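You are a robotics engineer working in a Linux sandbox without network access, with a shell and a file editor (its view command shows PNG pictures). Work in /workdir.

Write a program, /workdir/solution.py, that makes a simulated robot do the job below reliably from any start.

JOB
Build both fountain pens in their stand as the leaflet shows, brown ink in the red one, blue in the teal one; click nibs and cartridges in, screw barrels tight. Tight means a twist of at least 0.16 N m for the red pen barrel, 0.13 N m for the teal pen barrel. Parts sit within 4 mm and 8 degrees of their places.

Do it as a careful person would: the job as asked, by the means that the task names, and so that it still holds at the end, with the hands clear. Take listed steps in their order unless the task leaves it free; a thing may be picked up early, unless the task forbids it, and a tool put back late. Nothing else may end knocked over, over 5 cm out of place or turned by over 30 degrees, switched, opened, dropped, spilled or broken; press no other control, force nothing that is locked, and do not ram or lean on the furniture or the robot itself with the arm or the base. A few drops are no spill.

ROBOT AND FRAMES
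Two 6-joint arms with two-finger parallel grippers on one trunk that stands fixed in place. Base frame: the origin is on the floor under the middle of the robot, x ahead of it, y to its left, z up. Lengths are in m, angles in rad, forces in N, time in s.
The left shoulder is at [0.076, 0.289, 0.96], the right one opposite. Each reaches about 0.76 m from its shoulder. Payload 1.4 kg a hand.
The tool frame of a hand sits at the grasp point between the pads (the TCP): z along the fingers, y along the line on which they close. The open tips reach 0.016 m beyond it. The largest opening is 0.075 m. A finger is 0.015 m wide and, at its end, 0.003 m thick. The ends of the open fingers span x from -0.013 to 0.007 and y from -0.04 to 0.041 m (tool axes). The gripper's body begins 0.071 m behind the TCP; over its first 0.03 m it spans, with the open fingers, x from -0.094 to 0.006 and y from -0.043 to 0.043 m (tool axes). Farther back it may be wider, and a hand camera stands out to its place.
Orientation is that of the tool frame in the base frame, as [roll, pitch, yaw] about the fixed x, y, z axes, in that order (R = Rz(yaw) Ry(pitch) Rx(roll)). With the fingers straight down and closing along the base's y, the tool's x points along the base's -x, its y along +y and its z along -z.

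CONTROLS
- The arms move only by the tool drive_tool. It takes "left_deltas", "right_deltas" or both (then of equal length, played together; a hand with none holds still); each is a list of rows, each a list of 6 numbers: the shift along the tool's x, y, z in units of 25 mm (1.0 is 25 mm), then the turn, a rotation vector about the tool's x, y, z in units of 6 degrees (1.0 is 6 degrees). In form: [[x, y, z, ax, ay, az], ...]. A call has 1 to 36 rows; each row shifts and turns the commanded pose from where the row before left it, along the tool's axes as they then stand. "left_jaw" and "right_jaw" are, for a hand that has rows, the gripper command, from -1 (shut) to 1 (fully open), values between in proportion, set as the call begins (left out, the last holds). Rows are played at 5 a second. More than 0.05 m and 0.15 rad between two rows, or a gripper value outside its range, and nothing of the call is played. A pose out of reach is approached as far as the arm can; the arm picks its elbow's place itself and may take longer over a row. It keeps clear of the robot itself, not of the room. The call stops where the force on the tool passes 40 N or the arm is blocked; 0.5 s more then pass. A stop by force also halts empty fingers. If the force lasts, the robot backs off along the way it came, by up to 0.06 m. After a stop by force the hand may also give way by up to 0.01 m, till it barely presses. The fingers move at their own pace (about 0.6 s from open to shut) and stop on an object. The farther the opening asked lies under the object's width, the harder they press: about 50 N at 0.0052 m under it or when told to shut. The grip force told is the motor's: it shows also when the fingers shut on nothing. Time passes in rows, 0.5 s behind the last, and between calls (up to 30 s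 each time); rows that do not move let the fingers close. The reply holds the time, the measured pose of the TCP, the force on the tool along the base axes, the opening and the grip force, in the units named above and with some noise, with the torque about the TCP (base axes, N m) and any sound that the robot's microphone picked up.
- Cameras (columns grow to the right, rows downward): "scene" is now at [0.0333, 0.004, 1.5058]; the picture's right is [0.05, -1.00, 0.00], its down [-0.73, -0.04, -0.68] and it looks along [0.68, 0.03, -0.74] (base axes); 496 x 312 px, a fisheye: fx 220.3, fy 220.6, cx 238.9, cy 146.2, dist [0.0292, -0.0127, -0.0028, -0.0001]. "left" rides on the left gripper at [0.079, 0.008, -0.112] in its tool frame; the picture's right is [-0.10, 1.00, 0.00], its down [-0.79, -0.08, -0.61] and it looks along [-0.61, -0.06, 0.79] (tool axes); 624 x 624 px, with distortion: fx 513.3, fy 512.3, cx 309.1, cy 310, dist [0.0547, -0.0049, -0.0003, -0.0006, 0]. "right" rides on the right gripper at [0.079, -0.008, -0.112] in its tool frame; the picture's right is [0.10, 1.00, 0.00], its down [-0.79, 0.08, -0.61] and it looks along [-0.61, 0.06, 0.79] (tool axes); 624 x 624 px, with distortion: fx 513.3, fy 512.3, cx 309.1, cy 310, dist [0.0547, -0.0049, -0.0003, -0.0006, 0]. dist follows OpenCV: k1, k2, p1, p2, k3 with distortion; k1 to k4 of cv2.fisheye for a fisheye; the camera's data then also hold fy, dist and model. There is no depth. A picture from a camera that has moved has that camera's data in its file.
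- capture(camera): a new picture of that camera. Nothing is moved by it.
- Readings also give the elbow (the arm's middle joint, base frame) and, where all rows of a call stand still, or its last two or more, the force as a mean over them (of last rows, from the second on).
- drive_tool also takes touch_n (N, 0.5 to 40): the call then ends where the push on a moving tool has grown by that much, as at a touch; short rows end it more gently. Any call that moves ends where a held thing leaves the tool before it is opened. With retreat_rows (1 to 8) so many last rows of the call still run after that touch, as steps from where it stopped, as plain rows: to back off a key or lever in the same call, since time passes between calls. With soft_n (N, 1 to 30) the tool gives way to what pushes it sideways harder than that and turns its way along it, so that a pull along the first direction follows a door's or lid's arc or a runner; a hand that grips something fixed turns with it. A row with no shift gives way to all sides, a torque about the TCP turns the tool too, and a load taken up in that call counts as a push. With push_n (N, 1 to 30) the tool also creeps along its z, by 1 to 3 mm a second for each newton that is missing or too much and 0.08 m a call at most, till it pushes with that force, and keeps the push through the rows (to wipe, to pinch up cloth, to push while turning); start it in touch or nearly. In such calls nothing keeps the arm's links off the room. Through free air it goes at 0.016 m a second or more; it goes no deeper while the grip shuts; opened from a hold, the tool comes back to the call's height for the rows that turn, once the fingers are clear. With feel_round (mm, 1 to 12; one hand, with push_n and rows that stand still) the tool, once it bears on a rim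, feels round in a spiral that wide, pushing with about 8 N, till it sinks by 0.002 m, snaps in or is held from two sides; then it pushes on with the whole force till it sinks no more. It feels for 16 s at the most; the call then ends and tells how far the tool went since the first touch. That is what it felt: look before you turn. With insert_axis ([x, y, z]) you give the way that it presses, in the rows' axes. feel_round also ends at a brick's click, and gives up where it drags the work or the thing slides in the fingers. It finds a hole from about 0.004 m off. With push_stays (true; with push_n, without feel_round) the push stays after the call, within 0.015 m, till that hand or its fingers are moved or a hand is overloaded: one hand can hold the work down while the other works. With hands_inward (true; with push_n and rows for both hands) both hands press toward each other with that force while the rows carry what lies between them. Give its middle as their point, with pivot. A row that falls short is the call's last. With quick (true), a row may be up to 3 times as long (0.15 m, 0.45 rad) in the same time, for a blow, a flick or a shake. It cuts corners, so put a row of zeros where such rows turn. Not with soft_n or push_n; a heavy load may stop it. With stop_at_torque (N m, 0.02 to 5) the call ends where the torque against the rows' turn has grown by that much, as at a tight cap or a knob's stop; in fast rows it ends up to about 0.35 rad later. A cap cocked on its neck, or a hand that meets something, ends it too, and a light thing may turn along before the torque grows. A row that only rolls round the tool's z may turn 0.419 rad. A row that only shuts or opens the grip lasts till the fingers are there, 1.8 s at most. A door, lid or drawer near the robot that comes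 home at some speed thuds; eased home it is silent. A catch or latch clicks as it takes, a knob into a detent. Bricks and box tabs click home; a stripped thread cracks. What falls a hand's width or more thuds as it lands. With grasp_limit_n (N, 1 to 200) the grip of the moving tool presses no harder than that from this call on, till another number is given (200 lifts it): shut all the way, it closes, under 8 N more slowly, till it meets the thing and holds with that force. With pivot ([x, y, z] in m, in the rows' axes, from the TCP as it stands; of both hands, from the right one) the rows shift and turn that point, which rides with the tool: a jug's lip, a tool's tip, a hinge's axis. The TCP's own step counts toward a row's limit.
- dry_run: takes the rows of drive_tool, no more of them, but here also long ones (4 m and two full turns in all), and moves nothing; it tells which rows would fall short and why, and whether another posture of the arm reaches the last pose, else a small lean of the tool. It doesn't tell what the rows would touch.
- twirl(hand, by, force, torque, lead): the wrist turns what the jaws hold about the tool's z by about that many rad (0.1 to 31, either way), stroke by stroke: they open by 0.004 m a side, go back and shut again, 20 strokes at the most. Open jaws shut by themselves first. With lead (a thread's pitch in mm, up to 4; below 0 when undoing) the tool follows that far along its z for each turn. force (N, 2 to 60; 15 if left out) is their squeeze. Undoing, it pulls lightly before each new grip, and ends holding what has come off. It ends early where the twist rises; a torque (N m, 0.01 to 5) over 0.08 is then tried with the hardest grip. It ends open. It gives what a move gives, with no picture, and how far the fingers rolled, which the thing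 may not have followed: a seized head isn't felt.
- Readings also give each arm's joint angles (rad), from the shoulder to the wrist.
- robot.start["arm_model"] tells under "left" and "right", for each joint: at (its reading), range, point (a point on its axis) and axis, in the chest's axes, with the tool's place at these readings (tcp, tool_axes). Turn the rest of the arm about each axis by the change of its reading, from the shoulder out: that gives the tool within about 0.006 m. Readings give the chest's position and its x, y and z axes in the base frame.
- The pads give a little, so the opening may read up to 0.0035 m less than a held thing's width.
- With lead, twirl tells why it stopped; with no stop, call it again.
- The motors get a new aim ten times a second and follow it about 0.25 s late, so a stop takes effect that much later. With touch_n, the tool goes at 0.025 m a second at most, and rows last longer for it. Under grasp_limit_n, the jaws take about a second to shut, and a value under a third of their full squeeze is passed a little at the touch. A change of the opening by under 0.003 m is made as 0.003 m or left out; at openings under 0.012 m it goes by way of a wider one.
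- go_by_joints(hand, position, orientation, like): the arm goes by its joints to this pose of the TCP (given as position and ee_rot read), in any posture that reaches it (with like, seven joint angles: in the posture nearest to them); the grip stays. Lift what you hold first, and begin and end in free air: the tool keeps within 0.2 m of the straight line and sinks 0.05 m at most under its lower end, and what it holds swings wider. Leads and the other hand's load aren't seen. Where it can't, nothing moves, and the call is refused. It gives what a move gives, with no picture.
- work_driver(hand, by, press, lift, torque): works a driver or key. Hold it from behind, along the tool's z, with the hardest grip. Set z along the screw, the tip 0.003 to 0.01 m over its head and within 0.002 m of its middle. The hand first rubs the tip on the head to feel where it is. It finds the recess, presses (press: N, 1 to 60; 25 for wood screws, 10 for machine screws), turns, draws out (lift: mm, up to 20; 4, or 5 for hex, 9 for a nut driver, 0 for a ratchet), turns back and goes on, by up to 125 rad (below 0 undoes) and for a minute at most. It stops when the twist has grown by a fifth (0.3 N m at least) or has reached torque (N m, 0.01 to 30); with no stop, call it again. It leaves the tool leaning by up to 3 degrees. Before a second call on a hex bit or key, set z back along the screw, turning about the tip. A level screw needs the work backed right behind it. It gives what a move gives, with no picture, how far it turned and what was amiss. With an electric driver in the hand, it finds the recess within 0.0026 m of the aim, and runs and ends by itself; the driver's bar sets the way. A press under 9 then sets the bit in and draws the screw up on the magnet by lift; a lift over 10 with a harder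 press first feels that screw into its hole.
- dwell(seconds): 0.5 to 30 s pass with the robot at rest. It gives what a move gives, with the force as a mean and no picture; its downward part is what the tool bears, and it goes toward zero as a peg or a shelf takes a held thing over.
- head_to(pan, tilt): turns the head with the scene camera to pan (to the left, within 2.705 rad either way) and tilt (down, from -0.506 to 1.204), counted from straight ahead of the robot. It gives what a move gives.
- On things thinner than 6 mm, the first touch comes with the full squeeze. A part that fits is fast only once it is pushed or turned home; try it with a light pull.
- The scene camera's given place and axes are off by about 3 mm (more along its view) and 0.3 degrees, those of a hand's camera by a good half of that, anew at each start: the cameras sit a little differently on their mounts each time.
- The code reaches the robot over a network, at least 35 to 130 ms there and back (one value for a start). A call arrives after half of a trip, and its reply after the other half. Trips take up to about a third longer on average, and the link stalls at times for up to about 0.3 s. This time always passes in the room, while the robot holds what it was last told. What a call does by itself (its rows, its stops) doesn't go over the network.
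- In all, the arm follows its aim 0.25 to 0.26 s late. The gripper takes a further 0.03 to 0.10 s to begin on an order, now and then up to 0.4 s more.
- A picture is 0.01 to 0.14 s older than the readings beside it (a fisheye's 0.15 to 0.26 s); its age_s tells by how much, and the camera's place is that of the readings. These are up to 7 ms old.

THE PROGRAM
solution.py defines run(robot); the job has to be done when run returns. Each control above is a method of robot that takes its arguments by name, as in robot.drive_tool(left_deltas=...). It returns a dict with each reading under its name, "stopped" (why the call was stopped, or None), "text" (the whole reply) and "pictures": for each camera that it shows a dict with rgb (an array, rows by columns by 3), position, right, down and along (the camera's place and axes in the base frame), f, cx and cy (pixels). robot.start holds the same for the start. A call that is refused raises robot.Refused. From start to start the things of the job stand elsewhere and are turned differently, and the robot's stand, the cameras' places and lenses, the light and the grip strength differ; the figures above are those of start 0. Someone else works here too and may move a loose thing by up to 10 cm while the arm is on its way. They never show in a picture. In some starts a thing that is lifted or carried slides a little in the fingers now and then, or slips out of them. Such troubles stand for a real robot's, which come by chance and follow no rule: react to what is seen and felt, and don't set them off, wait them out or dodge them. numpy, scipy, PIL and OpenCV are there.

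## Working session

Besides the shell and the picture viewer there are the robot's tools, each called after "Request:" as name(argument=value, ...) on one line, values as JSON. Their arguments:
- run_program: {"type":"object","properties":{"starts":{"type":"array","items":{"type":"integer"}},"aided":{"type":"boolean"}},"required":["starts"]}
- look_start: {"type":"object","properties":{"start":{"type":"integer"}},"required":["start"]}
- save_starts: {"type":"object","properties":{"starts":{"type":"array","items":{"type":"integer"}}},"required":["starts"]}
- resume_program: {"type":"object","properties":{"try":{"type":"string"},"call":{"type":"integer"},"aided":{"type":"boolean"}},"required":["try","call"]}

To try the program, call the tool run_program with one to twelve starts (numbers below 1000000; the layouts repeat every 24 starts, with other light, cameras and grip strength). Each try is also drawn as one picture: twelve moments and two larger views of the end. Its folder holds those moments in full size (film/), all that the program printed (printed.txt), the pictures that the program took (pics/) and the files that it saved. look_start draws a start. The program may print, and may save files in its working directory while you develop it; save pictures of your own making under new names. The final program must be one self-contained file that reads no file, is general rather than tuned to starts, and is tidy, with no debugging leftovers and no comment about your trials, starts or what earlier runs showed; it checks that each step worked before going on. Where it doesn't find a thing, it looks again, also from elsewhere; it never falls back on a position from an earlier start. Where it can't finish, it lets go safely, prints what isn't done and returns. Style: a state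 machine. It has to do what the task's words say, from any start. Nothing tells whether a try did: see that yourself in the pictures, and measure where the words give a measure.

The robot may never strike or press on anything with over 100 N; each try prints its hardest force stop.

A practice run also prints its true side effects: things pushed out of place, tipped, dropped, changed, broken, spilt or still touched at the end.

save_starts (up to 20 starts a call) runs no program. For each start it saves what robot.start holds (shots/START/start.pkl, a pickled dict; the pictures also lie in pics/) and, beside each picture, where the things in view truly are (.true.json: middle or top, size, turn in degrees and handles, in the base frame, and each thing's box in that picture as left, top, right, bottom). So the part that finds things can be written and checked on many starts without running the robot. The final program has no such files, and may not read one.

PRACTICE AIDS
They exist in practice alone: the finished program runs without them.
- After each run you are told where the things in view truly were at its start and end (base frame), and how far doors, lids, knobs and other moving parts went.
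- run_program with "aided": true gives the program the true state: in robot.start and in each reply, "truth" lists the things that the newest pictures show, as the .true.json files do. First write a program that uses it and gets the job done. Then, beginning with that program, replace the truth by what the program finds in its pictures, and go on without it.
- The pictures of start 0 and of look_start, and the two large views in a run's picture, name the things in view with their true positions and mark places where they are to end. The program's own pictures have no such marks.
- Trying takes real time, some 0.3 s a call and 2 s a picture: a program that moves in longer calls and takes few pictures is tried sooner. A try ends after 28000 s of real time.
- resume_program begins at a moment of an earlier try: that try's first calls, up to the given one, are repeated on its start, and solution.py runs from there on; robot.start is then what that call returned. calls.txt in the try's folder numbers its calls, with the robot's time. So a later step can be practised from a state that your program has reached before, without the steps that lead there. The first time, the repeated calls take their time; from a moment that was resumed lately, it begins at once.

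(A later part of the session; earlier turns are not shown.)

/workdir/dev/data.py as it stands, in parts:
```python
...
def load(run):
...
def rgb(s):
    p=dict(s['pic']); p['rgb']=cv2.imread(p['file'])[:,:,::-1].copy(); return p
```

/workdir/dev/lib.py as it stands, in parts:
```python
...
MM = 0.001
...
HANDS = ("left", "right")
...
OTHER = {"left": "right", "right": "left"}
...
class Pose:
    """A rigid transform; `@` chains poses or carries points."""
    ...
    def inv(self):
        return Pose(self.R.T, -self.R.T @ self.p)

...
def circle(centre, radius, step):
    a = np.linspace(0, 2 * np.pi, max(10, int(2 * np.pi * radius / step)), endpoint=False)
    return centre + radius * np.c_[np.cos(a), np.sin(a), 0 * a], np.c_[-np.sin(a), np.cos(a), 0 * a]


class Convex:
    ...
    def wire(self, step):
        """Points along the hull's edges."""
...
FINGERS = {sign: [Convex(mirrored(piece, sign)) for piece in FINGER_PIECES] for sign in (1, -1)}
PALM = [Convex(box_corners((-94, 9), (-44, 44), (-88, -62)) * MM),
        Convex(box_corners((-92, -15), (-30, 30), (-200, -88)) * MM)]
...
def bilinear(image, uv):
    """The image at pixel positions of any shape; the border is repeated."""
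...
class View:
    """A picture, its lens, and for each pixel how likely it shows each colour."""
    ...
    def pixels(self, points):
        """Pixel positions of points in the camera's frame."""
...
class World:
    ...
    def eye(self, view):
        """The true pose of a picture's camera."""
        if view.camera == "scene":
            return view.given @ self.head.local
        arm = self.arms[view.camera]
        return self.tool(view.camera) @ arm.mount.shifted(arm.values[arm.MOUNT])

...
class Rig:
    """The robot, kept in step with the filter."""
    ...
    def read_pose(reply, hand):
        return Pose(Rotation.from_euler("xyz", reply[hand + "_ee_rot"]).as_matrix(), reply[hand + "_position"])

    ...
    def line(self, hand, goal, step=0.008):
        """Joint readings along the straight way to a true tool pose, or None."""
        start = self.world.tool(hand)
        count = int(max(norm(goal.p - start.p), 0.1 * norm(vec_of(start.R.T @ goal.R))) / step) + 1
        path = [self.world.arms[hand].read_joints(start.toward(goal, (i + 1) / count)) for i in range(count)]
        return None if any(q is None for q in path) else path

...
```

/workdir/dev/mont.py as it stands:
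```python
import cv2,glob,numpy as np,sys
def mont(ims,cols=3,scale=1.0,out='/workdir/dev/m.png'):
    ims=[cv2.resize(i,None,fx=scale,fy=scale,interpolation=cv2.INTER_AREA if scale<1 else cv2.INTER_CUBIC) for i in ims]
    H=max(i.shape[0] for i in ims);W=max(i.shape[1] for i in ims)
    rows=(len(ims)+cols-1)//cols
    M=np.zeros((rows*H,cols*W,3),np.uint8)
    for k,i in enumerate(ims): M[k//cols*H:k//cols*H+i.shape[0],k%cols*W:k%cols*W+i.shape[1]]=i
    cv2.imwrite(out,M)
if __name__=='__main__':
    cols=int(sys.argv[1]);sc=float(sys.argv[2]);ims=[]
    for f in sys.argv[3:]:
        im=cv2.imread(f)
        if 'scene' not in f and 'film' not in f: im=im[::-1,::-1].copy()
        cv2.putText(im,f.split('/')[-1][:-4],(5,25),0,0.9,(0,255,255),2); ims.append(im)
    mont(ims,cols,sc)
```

```bash
cd /workdir; cut -c1-230 runs/011_start21/printed.txt | sed "s/{'stops so far.*//"; cat dev/om.py
```

```text
nib 0 0.43376967 [ 0.427 -0.112  0.748] -130.0
nib 1 0.60071784 [0.336 0.081 0.748] 10.0
[]
[(np.float64(0.92), 'right', -70, 190, np.float64(6.5)), (np.float64(0.87), 'left', -70, 190, np.float64(6.5)), (np.float64(0.64), 'right', -70, 180, np.float64(4.8)), (np.float64(0.39), 'right', -65, 180, np.float64(5.2))]
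True
far call 8 miss [18.3  3.7  9. ] [ 0.8 -2.1 -0.1] F [-0.2, 1.0, 2.9] [-0.05, 0.11, -0.08] gap 0.0376 0.1 
 look 1 right far d [-0.6 10.4  9.2] [-1.09 -4.84 -0.04] nib0:0.74 holderR:1.00 ink3:0.85 cap1:0.67 nib1:0.61 stand:0.95
spot 0.62177783 True 0.4533333333333333 (array([ 0.428, -0.115,  0.748]), np.float64(-131.7248155266581))
 look 2 right near d [ 0.9 -0.6 -2.3] [ 0.21 -0.02  0.36] nib0:0.65 holderR:0.98 ink3:0.81 stand:0.19
near call 12 miss [3.4 3.3 4.7] [ 0.8 -0.9  0.1] F [-4.6, -0.9, 3.4] [-0.09, 0.07, -0.09] gap 0.0276 0.2 
True
 look 3 right at d [ 0.1 -0.7 -0.4] [0.02 0.05 0.02] nib0:0.54 holderR:1.00 ink3:0.84
at call 16 miss [ 7.7  3.7 -7.7] [ 0.2 -0.9  0.2] F [-10.5, -4.2, 10.6] [0.08, 0.01, -0.02] gap 0.0278 0.3 
False
at call 22 miss [ 6.5  3.5 -7.3] [ 0.6 -1.7  0.2] F [-15.9, -7.6, 31.7] [0.16, 0.21, 0.28] gap 0.0276 0.0 
The right arm was stopped: stopped in row 4 (right hand): the force on the tool passed its limit at 41 N (the readings are from after the stop); the commanded pose is now the measured one
touch call 23 miss [ 8.3  1.2 -8.8] [ 1.  -1.6 -0.4] F [-1.8, -0.1, 5.5] [-0.03, 0.1, 0.02] gap 0.0276 0.0 
 look 4 right touch d [ 1.9 -2.4 -1.1] [ 0.21 -0.04 -0.42] nib0:0.52 holderR:0.97 ink3:0.80
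shut call 25 miss [ 6.9  3.4 -7.7] [ 0.8 -1.7  0. ] F [-1.0, -0.9, 1.8] [0.0, 0.05, -0.01] gap 0.0144 49.7 
lift call 26 miss [-8.5 -6.2 -0.2] [ 0.1 -0.3 -0.2] F [0.5, -0.4, -4.8] [0.09, -0.1, 0.0] gap 0.0144 49.9 
 look 5 right held d [ 0.  -1.  -0.5] [0.1  0.17 0.18] nib0:0.52 stand:0.74 holderR:1.00
in hand [-4.137 -0.015 17.655] [ 0.938 -0.001 -0.345] -69.79169221871182
best spin 160 0.10305993405545447
True
over call 29 miss [17.  -3.4 31. ] [-1.1 -3.7 -0.5] F [-1.6, -6.4, 1.8] [0.14, -0.01, -0.04] gap 0.0144 49.6 
 look 6 right over d [ 0. -3. -7.] [-0.27  0.76 -0.16] stand:0.86 nib0:0.55 cap1:0.93
 look 7 left side d [0.9 5.1 4.8] [-1.28  3.4   2.94] stand:0.99 nib1:0.78 nib0:0.58 cap0:0.66 cap1:0.74 ink3:0.53 barrel1:0.92 barrel0:0.53
slid call 35 miss [3.9 1.6 5.9] [-1.7 -0.9  1. ] F [1.1, 7.2, -3.1] [0.06, 0.1, 0.01] gap 0.0144 49.9 
 look 8 right al d [-0.4 -0.2 -1.7] [-0.46  0.25  0.11] stand:0.93 nib0:0.47 cap1:0.90
 look 9 left al d [ 0.3 -0.1  0.2] [-0.06 -0.09 -0.07] stand:0.99 cap0:0.25 nib0:0.34 barrel1:0.92 cap1:0.75 nib1:0.73 barrel0:0.53
True
settled call 43 miss [0.3 1.3 0.5] [-0.6 -0.1  0.4] F [1.3, 4.9, -3.9] [0.04, 0.1, 0.0] gap 0.0144 50.3 
slid call 44 miss [ 0.4 -3.9 -2.4] [-1.5  0.4  0.1] F [-1.4, -4.7, 3.2] [-0.05, 0.14, 0.03] gap 0.0144 50.2 
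 look 10 right al d [ 1.2 -1.7  0.3] [-0.3   0.02 -0.23] stand:0.93 nib0:0.53 cap1:0.87 cap0:0.67
 look 11 left al d [-0.2 -0.3 -0.2] [-0.02  0.04 -0.05] stand:0.99 cap0:0.71 nib0:0.47 barrel1:0.95 cap1:0.62 nib1:0.73 barrel0:0.71
False
settled call 52 miss [-1.6 -3.1 -5.3] [-1.8  0.6  0.2] F [2.5, 8.5, -3.8] [-0.03, -0.03, -0.04] gap 0.0144 50.4 
in hand [-4.047 -0.02  14.319] [ 0.937 -0.001 -0.35 ] [0.862 1.181 1.253]
down 32 call 53 miss [2.5 3.5 1.3] [-0.5  0.2  0.2] F [0.6, -0.2, 2.8] [-0.07, 0.13, 0.0] gap 0.0144 50.0 
down 22 call 54 miss [-0.  -0.2 -1.6] [-1.3  0.5  0.3] F [-2.3, -8.2, 3.1] [-0.14, 0.02, -0.03] gap 0.0144 50.0 
down 14 call 55 miss [ 0.2  0.2 -3.7] [-1.2  0.6  0.3] F [-1.7, -3.9, 4.0] [-0.13, 0.14, 0.02] gap 0.0144 50.0 
down 10 call 56 miss [ 1.   1.6 -2.9] [-0.6  0.3  0.3] F [-1.3, -6.9, 3.3] [-0.02, -0.11, 0.03] gap 0.0144 50.0 
 look 12 left in d [0.3 0.3 0.1] [0.02 0.01 0.07] stand:1.00 cap0:0.36 barrel1:0.97 nib0:0.61 cap1:0.77 ink3:0.33
     red nib section ([0.448, 0.056, 0.811], 162.0, 1, '')
open call 58  F [-1.7, -7.2, 3.7] [0.02, -0.1, 0.01] gap 0.0276 0.1 
 look 13 right after d [-0.5  0.2 -0.6] [-0.21 -0.02  0.09] stand:0.98 nib0:0.72 cap1:0.83 cap0:1.00
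 look 14 left after d [ 0.  -0.2 -0.2] [-0.02  0.03 -0.01] stand:1.00 barrel1:0.95 nib0:0.67 cap0:0.66 cap1:0.73 nib1:0.86 ink3:0.40
[ 0.488  2.511 21.023] [-0.02  -0.049  0.999]
     red nib section ([0.45, 0.058, 0.801], 166.0, 0, '')
grip 1.1999581549159763 left 25.0 -29.999999999999996
True
far call 67 miss [ 4.6  2.2 -4.5] [ 0.9 -0.3 -0.1] F [-6.9, 4.7, -1.3] [0.03, 0.1, -0.1] gap 0.042 0.0 
 look 15 left far d [-4.7  4.2 -6.4] [ 0.68  0.78 -0.37] stand:0.96 nib0:0.82 barrel1:0.98 cap1:0.94 cap0:0.92
 look 16 left near d [-1.  -1.4 -1.3] [-0.1   0.1  -0.16] stand:0.97 nib0:0.81 cap1:0.91 cap0:0.77 barrel1:0.80
near call 71 miss [ 2.6  1.4 -1.2] [ 0.6 -0.3 -0.2] F [-6.6, 4.4, 0.7] [-0.07, 0.16, 0.0] gap 0.032 0.0 
True
 look 17 left at d [ 0.6  1.2 -0.8] [ 0.27 -0.19 -0.15] stand:0.96 nib0:0.70 cap1:0.81 cap0:0.71
at call 76 miss [ 1.4 -0.2  0.3] [ 0.1  0.  -0.5] F [-6.5, 4.8, 1.0] [0.16, -0.01, -0.02] gap 0.032 0.1 
True
at call 81 miss [ 0.7 -1.  -0.4] [-0.4 -0.  -0.2] F [4.2, -3.4, -3.2] [-0.1, 0.01, 0.04] gap 0.032 0.0 
shut call 82 miss [ 0.6 -1.2 -0.6] [-0.5  0.   0.1] F [5.1, -3.7, -1.2] [-0.11, 0.07, 0.04] gap 0.0148 49.7 
press 3 call 83 miss [0.9 2.  1.3] [-0.5 -1.  -0.2] F [3.7, -3.1, 8.7] [0.19, 0.15, -0.04] gap 0.0148 50.1 
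     red nib section ([0.453, 0.059, 0.801], 164.0, 2, '')
press 6 call 84 miss [1.3 2.2 2. ] [-0.2 -0.7 -0.1] F [4.3, -2.8, 11.6] [0.18, 0.11, -0.02] gap 0.0148 50.3 
     red nib section ([0.453, 0.059, 0.801], 164.0, 3, '')
press 9 call 85 miss [1.9 2.  2.7] [-0.1 -0.7 -0.2] F [3.0, -3.1, 15.2] [0.18, 0.11, 0.04] gap 0.0148 49.9 
     red nib section ([0.453, 0.059, 0.801], 164.0, 3, '')
press 12 call 86 miss [2.8 2.1 3.7] [-0.  -0.8 -0.1] F [-1.8, 1.1, 15.3] [0.08, 0.01, -0.03] gap 0.0148 50.2 
     red nib section ([0.452, 0.059, 0.801], 164.0, 3, '')
press 15 call 87 miss [3.5 2.4 4.2] [ 0.1 -1.  -0. ] F [1.4, -0.7, 17.6] [0.12, 0.06, 0.04] gap 0.0148 50.2 
     red nib section ([0.452, 0.059, 0.801], 164.0, 3, '')
press 18 call 88 miss [4.8 2.9 5. ] [ 0.1 -1.2  0.1] F [0.8, -0.2, 20.9] [0.08, -0.02, -0.01] gap 0.0148 49.7 
     red nib section ([0.452, 0.058, 0.801], 164.0, 3, '')
press 21 call 89 miss [7.2 1.5 7.4] [-0.1 -1.7  0.2] F [-0.6, -0.3, 23.9] [0.03, -0.02, -0.01] gap 0.0148 50.2 
     red nib section ([0.452, 0.058, 0.801], 164.0, 3, '')
press 24 call 90 miss [ 9.1  1.3 10.2] [-0.4 -2.1  0.3] F [-1.4, 1.7, 25.9] [-0.04, -0.04, -0.02] gap 0.0148 50.1 
     red nib section ([0.451, 0.058, 0.801], 164.0, 3, '')
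press 27 call 91 miss [10.2  1.5 12.9] [-0.5 -2.4  0.3] F [2.0, -1.2, 26.8] [0.0, 0.1, -0.02] gap 0.0148 50.0 
     red nib section ([0.451, 0.058, 0.801], 164.0, 3, '')
press 30 call 92 miss [11.   1.4 13.5] [-0.5 -2.6  0.3] F [1.1, -0.1, 29.5] [0.0, 0.04, 0.01] gap 0.0148 50.6 
     red nib section ([0.451, 0.058, 0.801], 164.0, 3, '')
press 15 call 93 miss [4.3 3.4 4.3] [ 0.2 -1.   0.1] F [-0.7, 1.0, 18.6] [0.08, 0.02, -0.05] gap 0.0148 49.8 
     red nib section ([0.452, 0.058, 0.801], 164.0, 3, '')
press 0 call 94 miss [ 2.4  4.1 -0. ] [ 0.4 -0.4  0.2] F [0.4, 1.5, 0.1] [0.04, -0.1, 0.02] gap 0.0148 49.8 
     red nib section ([0.452, 0.058, 0.801], 164.0, 3, '')
 look 18 left pressed d [ 0.3  1.9 -2.1] [0.27 0.03 0.33] stand:0.94 cap1:0.85 nib0:0.40 cap0:0.62
     red nib section ([0.452, 0.058, 0.801], 164.0, 3, '')
open call 96  F [1.1, -0.3, -0.9] [0.07, -0.07, 0.03] gap 0.0338 0.0 
 look 19 left after d [-1.  -0.5 -1.9] [-0.    0.21 -0.28] stand:0.96 nib0:0.77 cap1:0.92 barrel1:1.00 cap0:1.00
[ 0.884  2.645 20.132] [-0.03  -0.064  0.998]
     red nib section ([0.45, 0.059, 0.801], 168.0, 0, '')
import sys,glob,cv2
from mont import mont
run=glob.glob(f'/workdir/runs/{sys.argv[1]}*')[0]
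cols=int(sys.argv[2]); sc=float(sys.argv[3])
mont([cv2.imread(f'{run}/o{int(n):03d}.jpg') for n in sys.argv[4:]],cols,sc)
```

View /workdir/runs/011_start21/film.png

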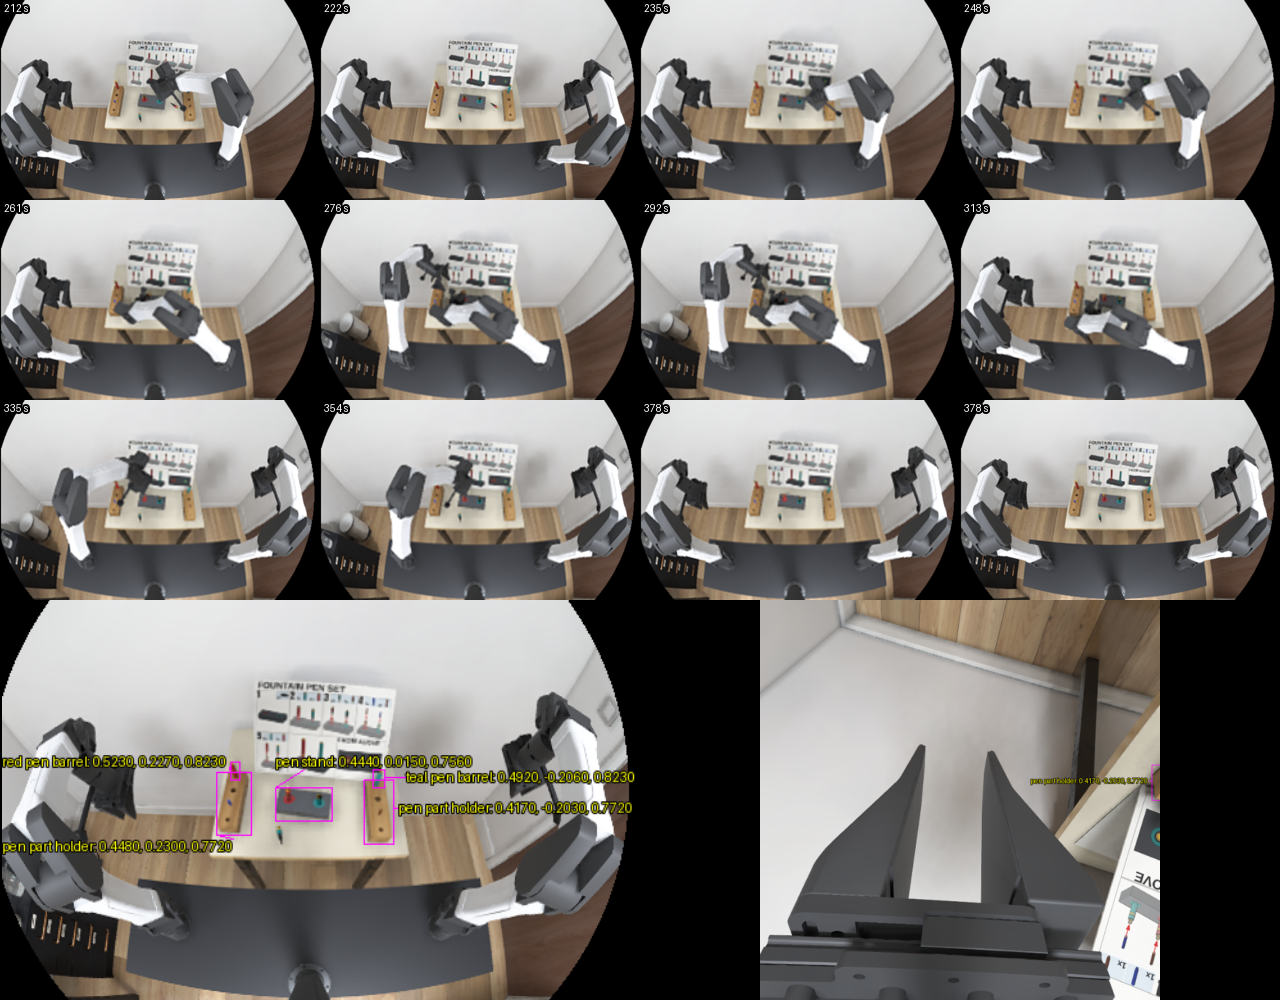

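```bash
cd /workdir/dev; export OMP_NUM_THREADS=1; python3 om.py 011 3 0.8 2 3 4 5 6 10; python3 - <<'E'
import pickle
L=pickle.load(open('/workdir/runs/011_start21/log.pkl','rb'))
for i,(n,k,r) in enumerate(L):
    t=r.get('text','')
    if any(w in t.lower() for w in('sound','click','heard','thud')): print(i,n,[l for l in t.split('\n') if any(w in l.lower() for w in('sound','click','heard','thud'))])
print(L[57][2]['text']); print(L[57][2].keys())
E
```

```text
taken
dict_keys(['stopped', 'text', 'taken', 'truth', 'pictures'])
```

View /workdir/dev/m.png

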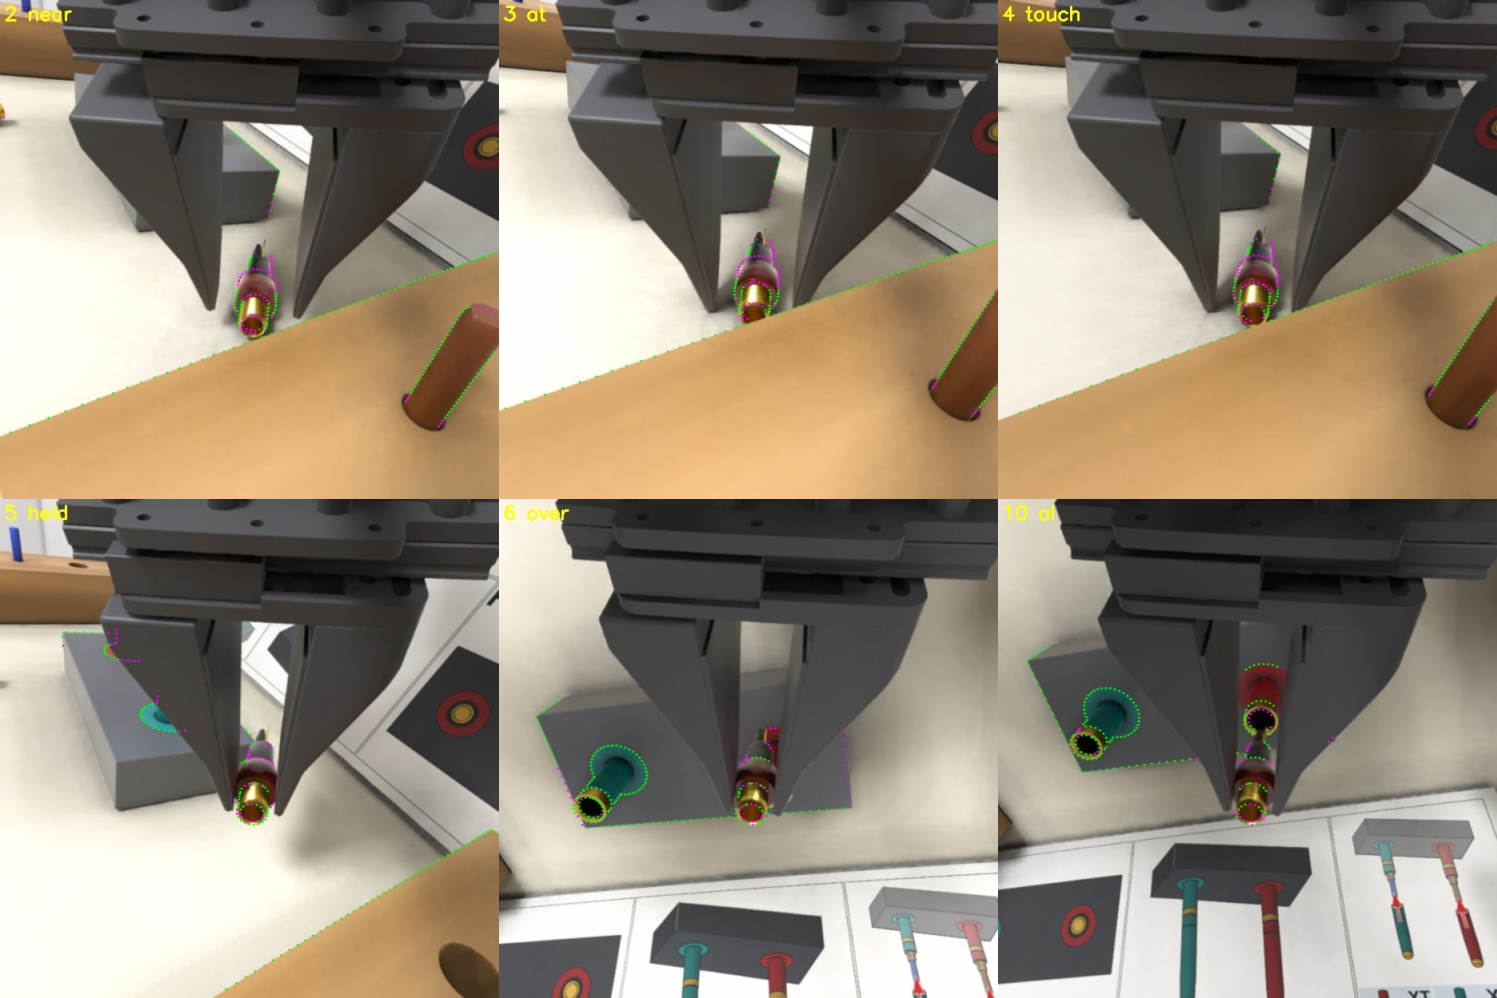

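```bash
cd /workdir/dev; export OMP_NUM_THREADS=1; python3 - <<'E'
import pickle
L=pickle.load(open('/workdir/runs/011_start21/log.pkl','rb'))
ks=set()
for i,(n,k,r) in enumerate(L): ks|=set(r.keys())
print(ks)
print(L[88][2]['text'][:1500])
for i,(n,k,r) in enumerate(L):
    if n=='drive_tool' and i>54: print(i,r['text'].split('\n')[0][:150], [v for kk,v in r.items() if 'sound' in kk or 'hear' in kk])
E
cat data.py mont.py; ls /workdir/runs/011_start21/pics | head -60
```

```text
{'right_ee_rot', 'left_joint angles', "right joints allow a turn about the tool's z of", 'chest position', 'right_joint angles', 'truth', 'right_torque', 'stops so far', 'left_ft_force', 'text', 'chest axes', 't', 'right_grasp_force', 'taken', 'right_elbow', 'left_finger_gap', "left joints allow a turn about the tool's z of", 'stopped in row 4 (right hand)', 'stopped', 'left_mean force', 'left_ee_rot', 'left_torque', 'left_elbow', 'right_mean force', 'left_position', 'right_finger_gap', 'right_ft_force', 'arm_model', 'pictures', 'head pan, tilt', 'right_position', 'left_grasp_force'}
t: 359.8
left_position: [0.4461, 0.0501, 0.8232]
left_ee_rot: [3.107, 0.452, 2.568]
left_ft_force: [0.8, -0.2, 20.9]
left_mean force: [-0.56, 0.32, 20.53]
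left_torque: [0.08, -0.02, -0.01]
left_finger_gap: 0.0148
left_grasp_force: 49.7
left_joint angles: [0.588, 0.613, 0.0, 1.684, 0.394, 1.611, 0.012]
left_elbow: [0.2029, 0.2049, 1.176]
right_position: [0.3035, -0.4649, 1.043]
right_ee_rot: [-2.941, 0.211, -3.049]
right_ft_force: [3.2, -1.2, 1.4]
right_mean force: [3.1, -1.12, 1.2]
right_torque: [-0.11, -0.03, 0.03]
right_finger_gap: 0.0276
right_grasp_force: 0.0
right_joint angles: [-0.483, -0.017, 0.0, 1.593, 1.281, 1.625, -0.564]
right_elbow: [0.074, -0.3069, 1.2241]
left joints allow a turn about the tool's z of: [2.094, -2.094]
chest position: [-0.0002, 0.0001, 0.9601]
chest axes: [[1.0, 0.0, 0.0004], [0.0, 1.0, 0.0], [-0.0004, 0.0, 1.0]]
head pan, tilt: [-0.002, 1.0]
stops so far: 1, the hardest at 41 N
55 t: 298.8 []
56 t: 299.9 []
58 t: 301.6 []
59 t: 304.4 []
62 t: 312.7 []
63 t: 313.9 []
64 t: 321.8 []
65 t: 326.9 []
66 t: 328.4 []
67 t: 335.0 []
69 t: 336.6 []
70 t: 338.8 []
72 t: 340.4 []
73 t: 341.7 []
74 t: 342.9 []
75 t: 344.4 []
77 t: 346.0 []
78 t: 347.4 []
79 t: 348.7 []
80 t: 349.8 []
81 t: 351.2 []
82 t: 352.5 []
83 t: 354.1 []
84 t: 355.2 []
85 t: 356.4 []
86 t: 357.5 []
87 t: 358.6 []
88 t: 359.8 []
89 t: 360.9 []
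90 t: 362.1 []
91 t: 363.2 []
92 t: 364.4 []
93 t: 365.9 []
94 t: 367.5 []
96 t: 369.1 []
97 t: 371.4 []
99 t: 378.4 []
import pickle,glob,json,cv2,numpy as np,os
def load(run):
    run=glob.glob(f'/workdir/runs/{run}*')[0]
    L=pickle.load(open(run+'/log.pkl','rb'))
    files={c:sorted(glob.glob(f'{run}/pics/*_{c}.png')) for c in('left','right','scene')}
    idx={c:0 for c in files}; shots=[]; last=None
    for n,k,r in L:
        if 'left_position' in r: last=r
        for c,p in r.get('pictures',{}).items():
            f=files[c][idx[c]]; idx[c]+=1
            p=dict(p); p['file']=f
            shots.append(dict(cam=c,pic=p,r=last,truth=r.get('truth')))
    return L,shots
def rgb(s):
    p=dict(s['pic']); p['rgb']=cv2.imread(p['file'])[:,:,::-1].copy(); return p
import cv2,glob,numpy as np,sys
def mont(ims,cols=3,scale=1.0,out='/workdir/dev/m.png'):
    ims=[cv2.resize(i,None,fx=scale,fy=scale,interpolation=cv2.INTER_AREA if scale<1 else cv2.INTER_CUBIC) for i in ims]
    H=max(i.shape[0] for i in ims);W=max(i.shape[1] for i in ims)
    rows=(len(ims)+cols-1)//cols
    M=np.zeros((rows*H,cols*W,3),np.uint8)
    for k,i in enumerate(ims): M[k//cols*H:k//cols*H+i.shape[0],k%cols*W:k%cols*W+i.shape[1]]=i
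    cv2.imwrite(out,M)
if __name__=='__main__':
    cols=int(sys.argv[1]);sc=float(sys.argv[2]);ims=[]
    for f in sys.argv[3:]:
        im=cv2.imread(f)
        if 'scene' not in f and 'film' not in f: im=im[::-1,::-1].copy()
        cv2.putText(im,f.split('/')[-1][:-4],(5,25),0,0.9,(0,255,255),2); ims.append(im)
    mont(ims,cols,sc)
190_left.json
190_left.png
191_right.json
191_right.png
195_scene.json
195_scene.png
198_right.json
198_right.png
202_right.json
202_right.png
206_right.json
206_right.png
215_right.json
215_right.png
218_right.json
218_right.png
222_right.json
222_right.png
226_left.json
226_left.png
229_right.json
229_right.png
230_left.json
230_left.png
238_right.json
238_right.png
239_left.json
239_left.png
251_left.json
251_left.png
254_right.json
254_right.png
255_left.json
255_left.png
264_left.json
264_left.png
267_left.json
267_left.png
272_left.json
272_left.png
292_left.json
292_left.png
295_left.json
295_left.png
```

```bash
cd /workdir/dev; export OMP_NUM_THREADS=1; cp m.png m0.png; python3 om.py 011 3 0.8 7 11 12 14 17 19; cp m.png m1.png
```

```text
(no output)
```

View /workdir/dev/m1.png

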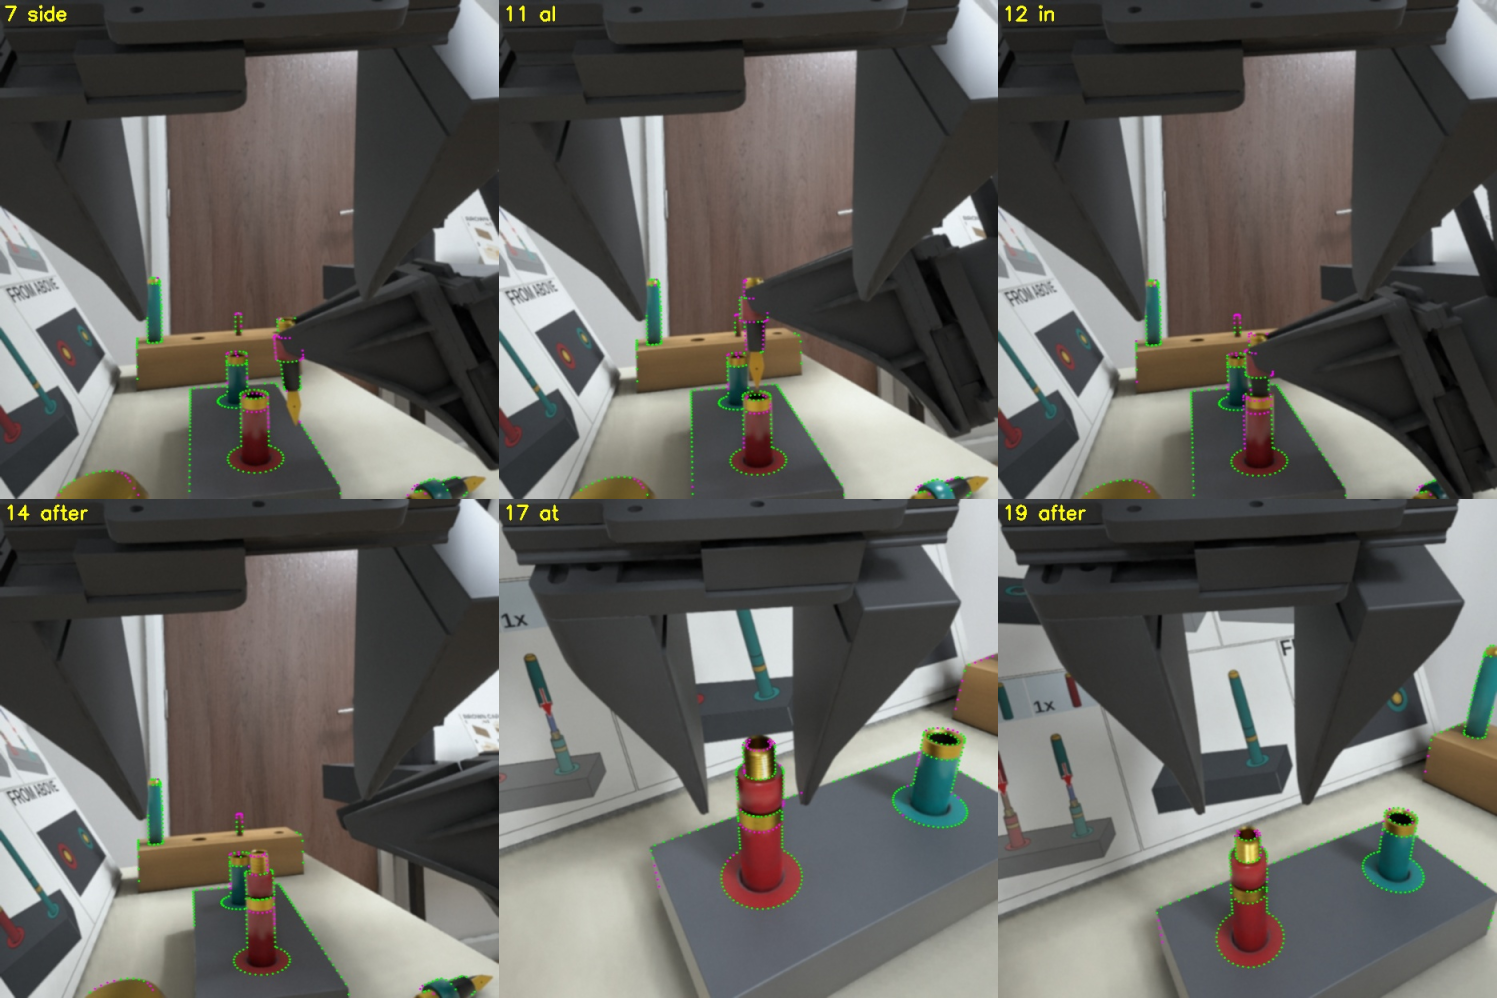

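```bash
cd /workdir/dev; export OMP_NUM_THREADS=1; cat > z.py <<'E'
# zoom on a world point in looks of a run: z.py RUN x y z halfsize_mm n...
import sys,glob,pickle,json,cv2,numpy as np
from lib import *
from mont import mont
import data
def looks(run):
    L,shots=data.load(run); d=pickle.load(open(glob.glob(f'/workdir/runs/{run}*')[0]+'/dump.pkl','rb'))
    hs=[s for s in shots if s['cam']!='scene']
    return hs[len(hs)-len(d):],d
def crop(shot,dump,pt,half,size=420,hand=False):
    v=View(shot['cam'],data.rgb(shot)); eye=Pose(dump[3],dump[4]); P=eye.inv()@pt; c=v.pixels(P); r=half/P[2]*v.focal[0]
    k=size/(2*r); M=np.array([[-k,0,size/2+k*c[0]],[0,-k,size/2+k*c[1]]])
    im=cv2.warpAffine(cv2.imread(shot['pic']['file']),M,(size,size),flags=cv2.INTER_CUBIC)
    return im,lambda p:(v.pixels(eye.inv()@p)@M[:,:2].T+M[:,2])
if __name__=='__main__':
    hs,d=looks(sys.argv[1]); pt=np.array(sys.argv[2:5],float); ims=[]
    for n in map(int,sys.argv[6:]):
        im,_=crop(hs[n-1],d[n-1],pt,float(sys.argv[5])*MM); cv2.putText(im,'%d %s'%(n,d[n-1][2]),(5,25),0,0.8,(0,255,255),2); ims.append(im)
    mont(ims,min(4,len(ims)))
E
python3 z.py 011 0.45 0.059 0.812 28 12 13 14 15 16 17 18 19; cat ../shots/21/pics/*scene.true.json | head -c 2500
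```

```text
{"time_s": 0.0, "things": [{"name": "pen stand", "centre": [0.444, 0.015, 0.756], "size": [0.16, 0.075, 0.032], "yaw": -98.0, "tilt": 0, "foot_top_z": [0.74, 0.772], "box": [191, 102, 234, 125]}, {"name": "teal desk pen cap", "centre": [0.442, -0.204, 0.794], "size": [0.016, 0.016, 0.06], "yaw": -2.0, "tilt": 0, "foot_top_z": [0.764, 0.824]}, {"name": "red nib section", "centre": [0.424, -0.118, 0.748], "size": [0.016, 0.016, 0.062], "yaw": 139.0, "tilt": 90, "foot_top_z": [0.738, 0.757]}, {"name": "brown ink cartridge", "centre": [0.392, -0.203, 0.793], "size": [0.007, 0.007, 0.038], "yaw": -2.0, "tilt": 0, "foot_top_z": [0.774, 0.812]}, {"name": "red pen barrel", "centre": [0.523, 0.227, 0.823], "size": [0.016, 0.016, 0.074], "yaw": -2.0, "tilt": 0, "foot_top_z": [0.786, 0.86], "box": [149, 89, 159, 104]}, {"name": "blue ink cartridge", "centre": [0.423, 0.231, 0.793], "size": [0.007, 0.007, 0.038], "yaw": -2.0, "tilt": 0, "foot_top_z": [0.774, 0.812]}, {"name": "teal pen barrel", "centre": [0.492, -0.206, 0.823], "size": [0.016, 0.016, 0.074], "yaw": -2.0, "tilt": 0, "foot_top_z": [0.786, 0.86], "box": [265, 77, 271, 92]}, {"name": "pen part holder", "centre": [0.417, -0.203, 0.772], "size": [0.19, 0.06, 0.065], "yaw": -2.0, "tilt": 0, "foot_top_z": [0.74, 0.805], "box": [258, 85, 284, 135]}, {"name": "pen part holder", "centre": [0.448, 0.23, 0.772], "size": [0.19, 0.06, 0.065], "yaw": -2.0, "tilt": 0, "foot_top_z": [0.74, 0.805], "box": [148, 96, 168, 147]}, {"name": "pen leaflet", "centre": [0.647, -0.041, 0.873], "size": [0.42, 0.193, 0.265], "yaw": -96.0, "tilt": 0, "foot_top_z": [0.74, 1.005], "box": [151, 14, 276, 97]}]}
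```

View /workdir/dev/m.png

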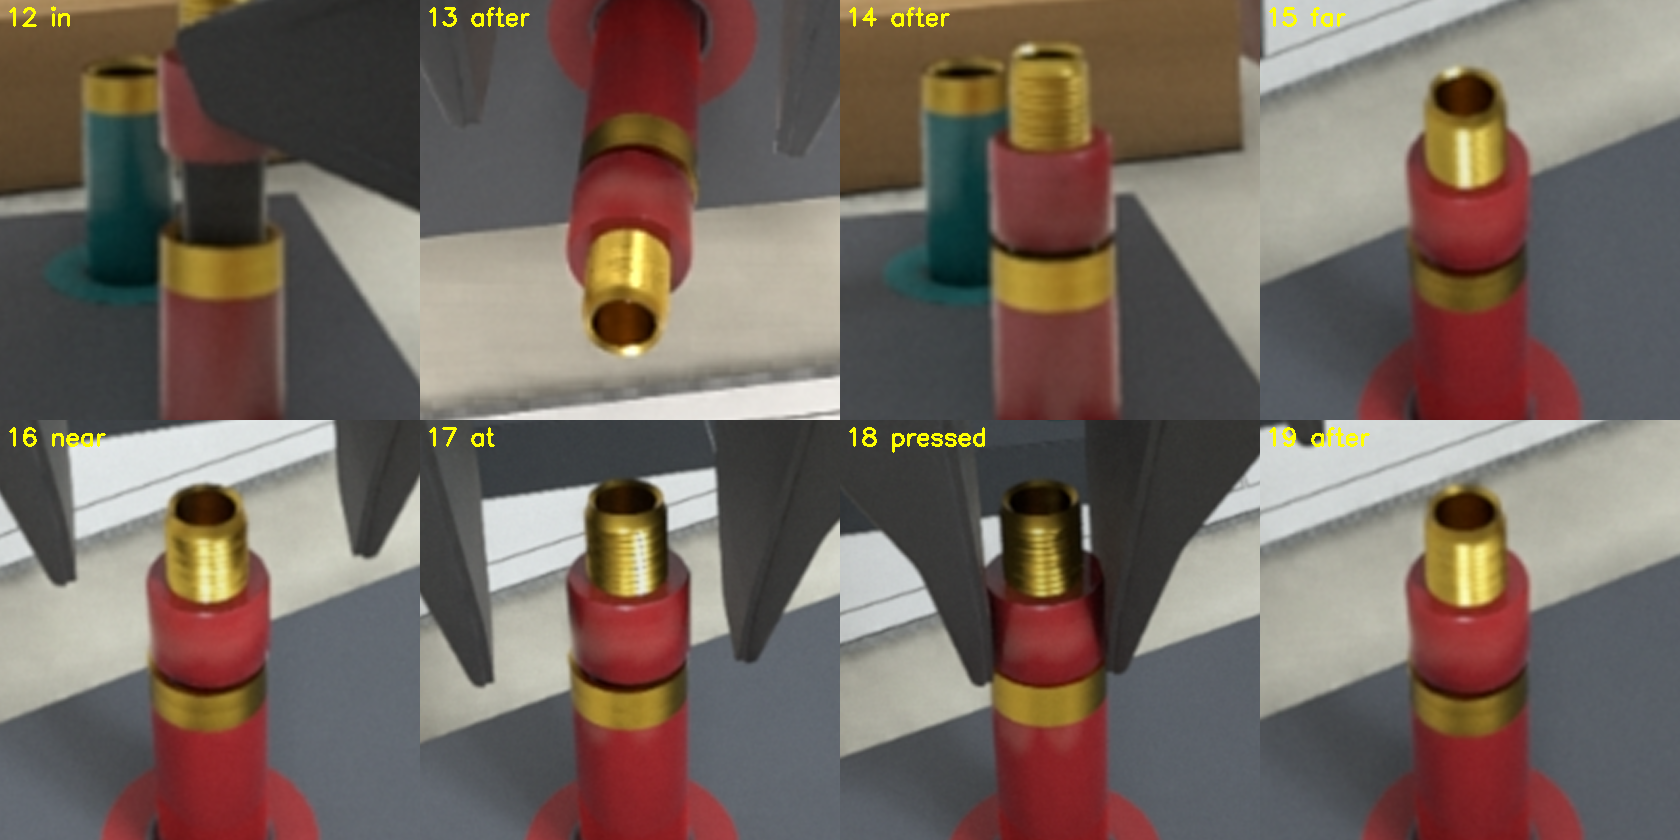

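```bash
cd /workdir/dev; export OMP_NUM_THREADS=1; cat > hz.py <<'E'
import sys
from z import *
ims=[]
for a in sys.argv[2:]:
    run,n=a.split(':'); n=int(n); hs,d=looks(run); s=hs[n-1]; o=OTHER[s['cam']]; T=Pose(*d[n-1][6][o]); gap=s['r'][o+'_finger_gap']
    im,f=crop(s,d[n-1],T@np.array([-.02,0,-.02]),float(sys.argv[1])*MM,560)
    for sign in(1,-1):
        for piece in FINGERS[sign]:
            for u in f(T@(piece.wire(0.002)+[0,sign*gap/2,0])): cv2.circle(im,tuple(np.round(u).astype(int)),1,(0,255,0) if sign>0 else (255,255,0),-1)
    for piece in PALM:
        for u in f(T@piece.wire(0.003)): cv2.circle(im,tuple(np.round(u).astype(int)),1,(255,0,255),-1)
    cv2.putText(im,a,(5,25),0,0.8,(0,255,255),2); ims.append(cv2.LUT(im,(255*(np.arange(256)/255)**0.6).astype(np.uint8)))
mont(ims,3)
E
python3 - <<'E'
import pickle
d=pickle.load(open('/workdir/runs/009_start21/dump.pkl','rb')); print([(x[0],x[1],x[2]) for x in d])
E
python3 hz.py 55 011:7 011:11 011:12 009:6 009:11 009:26
```

```text
[(1, 'left', 'far'), (2, 'left', 'near'), (3, 'left', 'at'), (4, 'left', 'held'), (5, 'left', 'over'), (6, 'right', 'side'), (7, 'left', 'al'), (8, 'right', 'al'), (9, 'left', 'al'), (10, 'right', 'al'), (11, 'left', 'al'), (12, 'right', 'al'), (13, 'right', 'in'), (14, 'right', 'pressed'), (15, 'left', 'after'), (16, 'right', 'after'), (17, 'right', 'far'), (18, 'right', 'near'), (19, 'right', 'at'), (20, 'right', 'held'), (21, 'right', 'over'), (22, 'left', 'side'), (23, 'right', 'al'), (24, 'left', 'al'), (25, 'right', 'al'), (26, 'left', 'al'), (27, 'right', 'al'), (28, 'left', 'al'), (29, 'left', 'in'), (30, 'left', 'pressed'), (31, 'right', 'after'), (32, 'left', 'after')]
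```

View /workdir/dev/m.png

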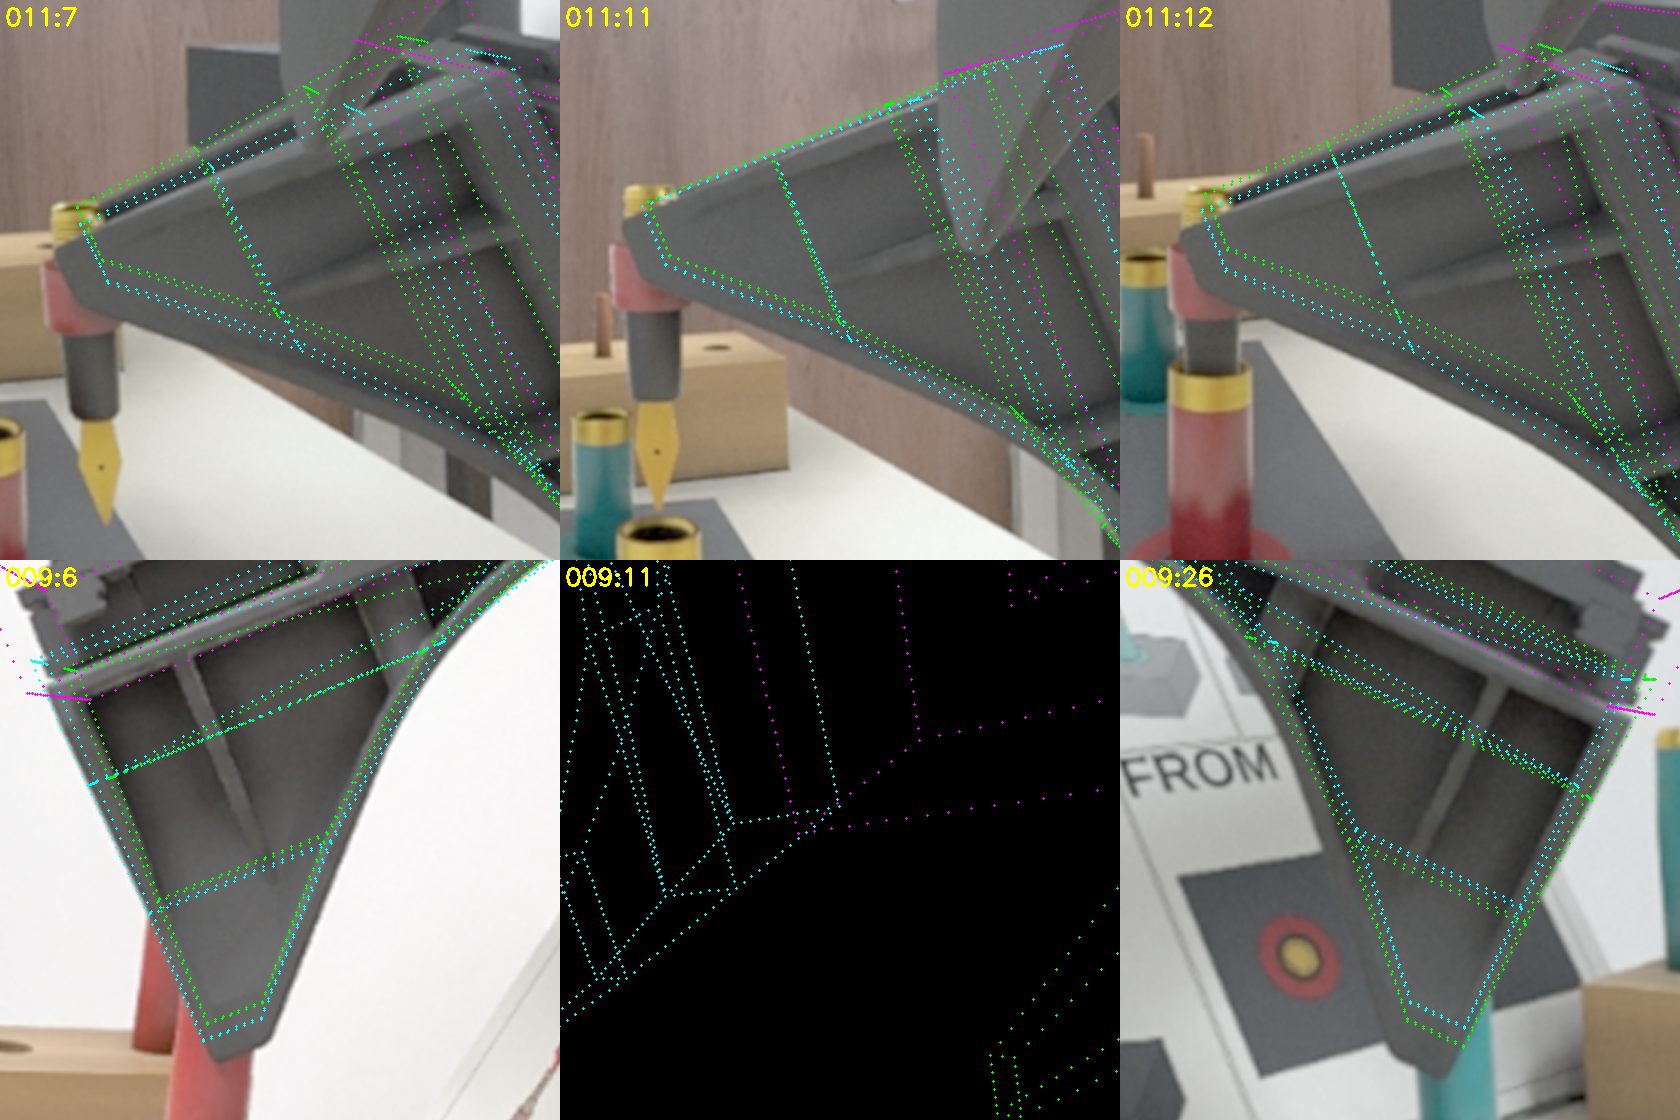

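```bash
cd /workdir/dev; export OMP_NUM_THREADS=1
cat > tip0.py <<'E'
import pickle
from lib import *
from mont import mont
ims=[]
acc={}
for n in range(24):
    st=pickle.load(open(f'../shots/{n}/start.pkl','rb'))
    for h in HANDS:
        v=View(h,st['pictures'][h]); mount=Rig.read_pose(st,h).inv()@v.given; gap=st[h+'_finger_gap']
        ys,zs=np.meshgrid(np.arange(-10,25,0.1),np.arange(-40,25,0.1))
        for sg in(1,-1):
            P=np.stack([0*ys+6.5,sg*(ys+gap/2/MM),zs],-1)*MM
            im=bilinear(v.image,v.pixels(mount.inv()@P)); acc.setdefault((h,sg),[]).append(im)
        if n<3: print(h,gap,mount.p,v.focal,v.middle)
for k,a in acc.items():
    m=np.mean([np.log(i+10) for i in a],0); m=(np.exp(m)-10); m=255*(m/m.max())**0.6; m=m[:,:,::-1].astype(np.uint8).copy()
    for y in range(0,350,50): cv2.line(m,(y,0),(y,650),(0,255,255),1)
    for z in range(0,650,50): cv2.line(m,(0,z),(350,z),(0,255,255),1)
    ims.append(m)
ims+=[(255*(a[i][:,:,::-1]/255)**0.6).astype(np.uint8) for a,i in zip(acc.values(),(0,5,9,21))]
mont(ims,4)
E
python3 tip0.py
```

```text
left 0.0749 [ 0.07827091  0.0081092  -0.11298856] [513.3 512.3] [309.1 310. ]
right 0.0749 [ 0.07927811 -0.0084308  -0.11158424] [513.3 512.3] [309.1 310. ]
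left 0.075 [ 0.08026702  0.00782467 -0.11306582] [513.3 512.3] [309.1 310. ]
right 0.075 [ 0.07821312 -0.00755005 -0.11091941] [513.3 512.3] [309.1 310. ]
left 0.075 [ 0.07975224  0.00786529 -0.11271765] [513.3 512.3] [309.1 310. ]
right 0.075 [ 0.07805848 -0.00797823 -0.11151817] [513.3 512.3] [309.1 310. ]
```

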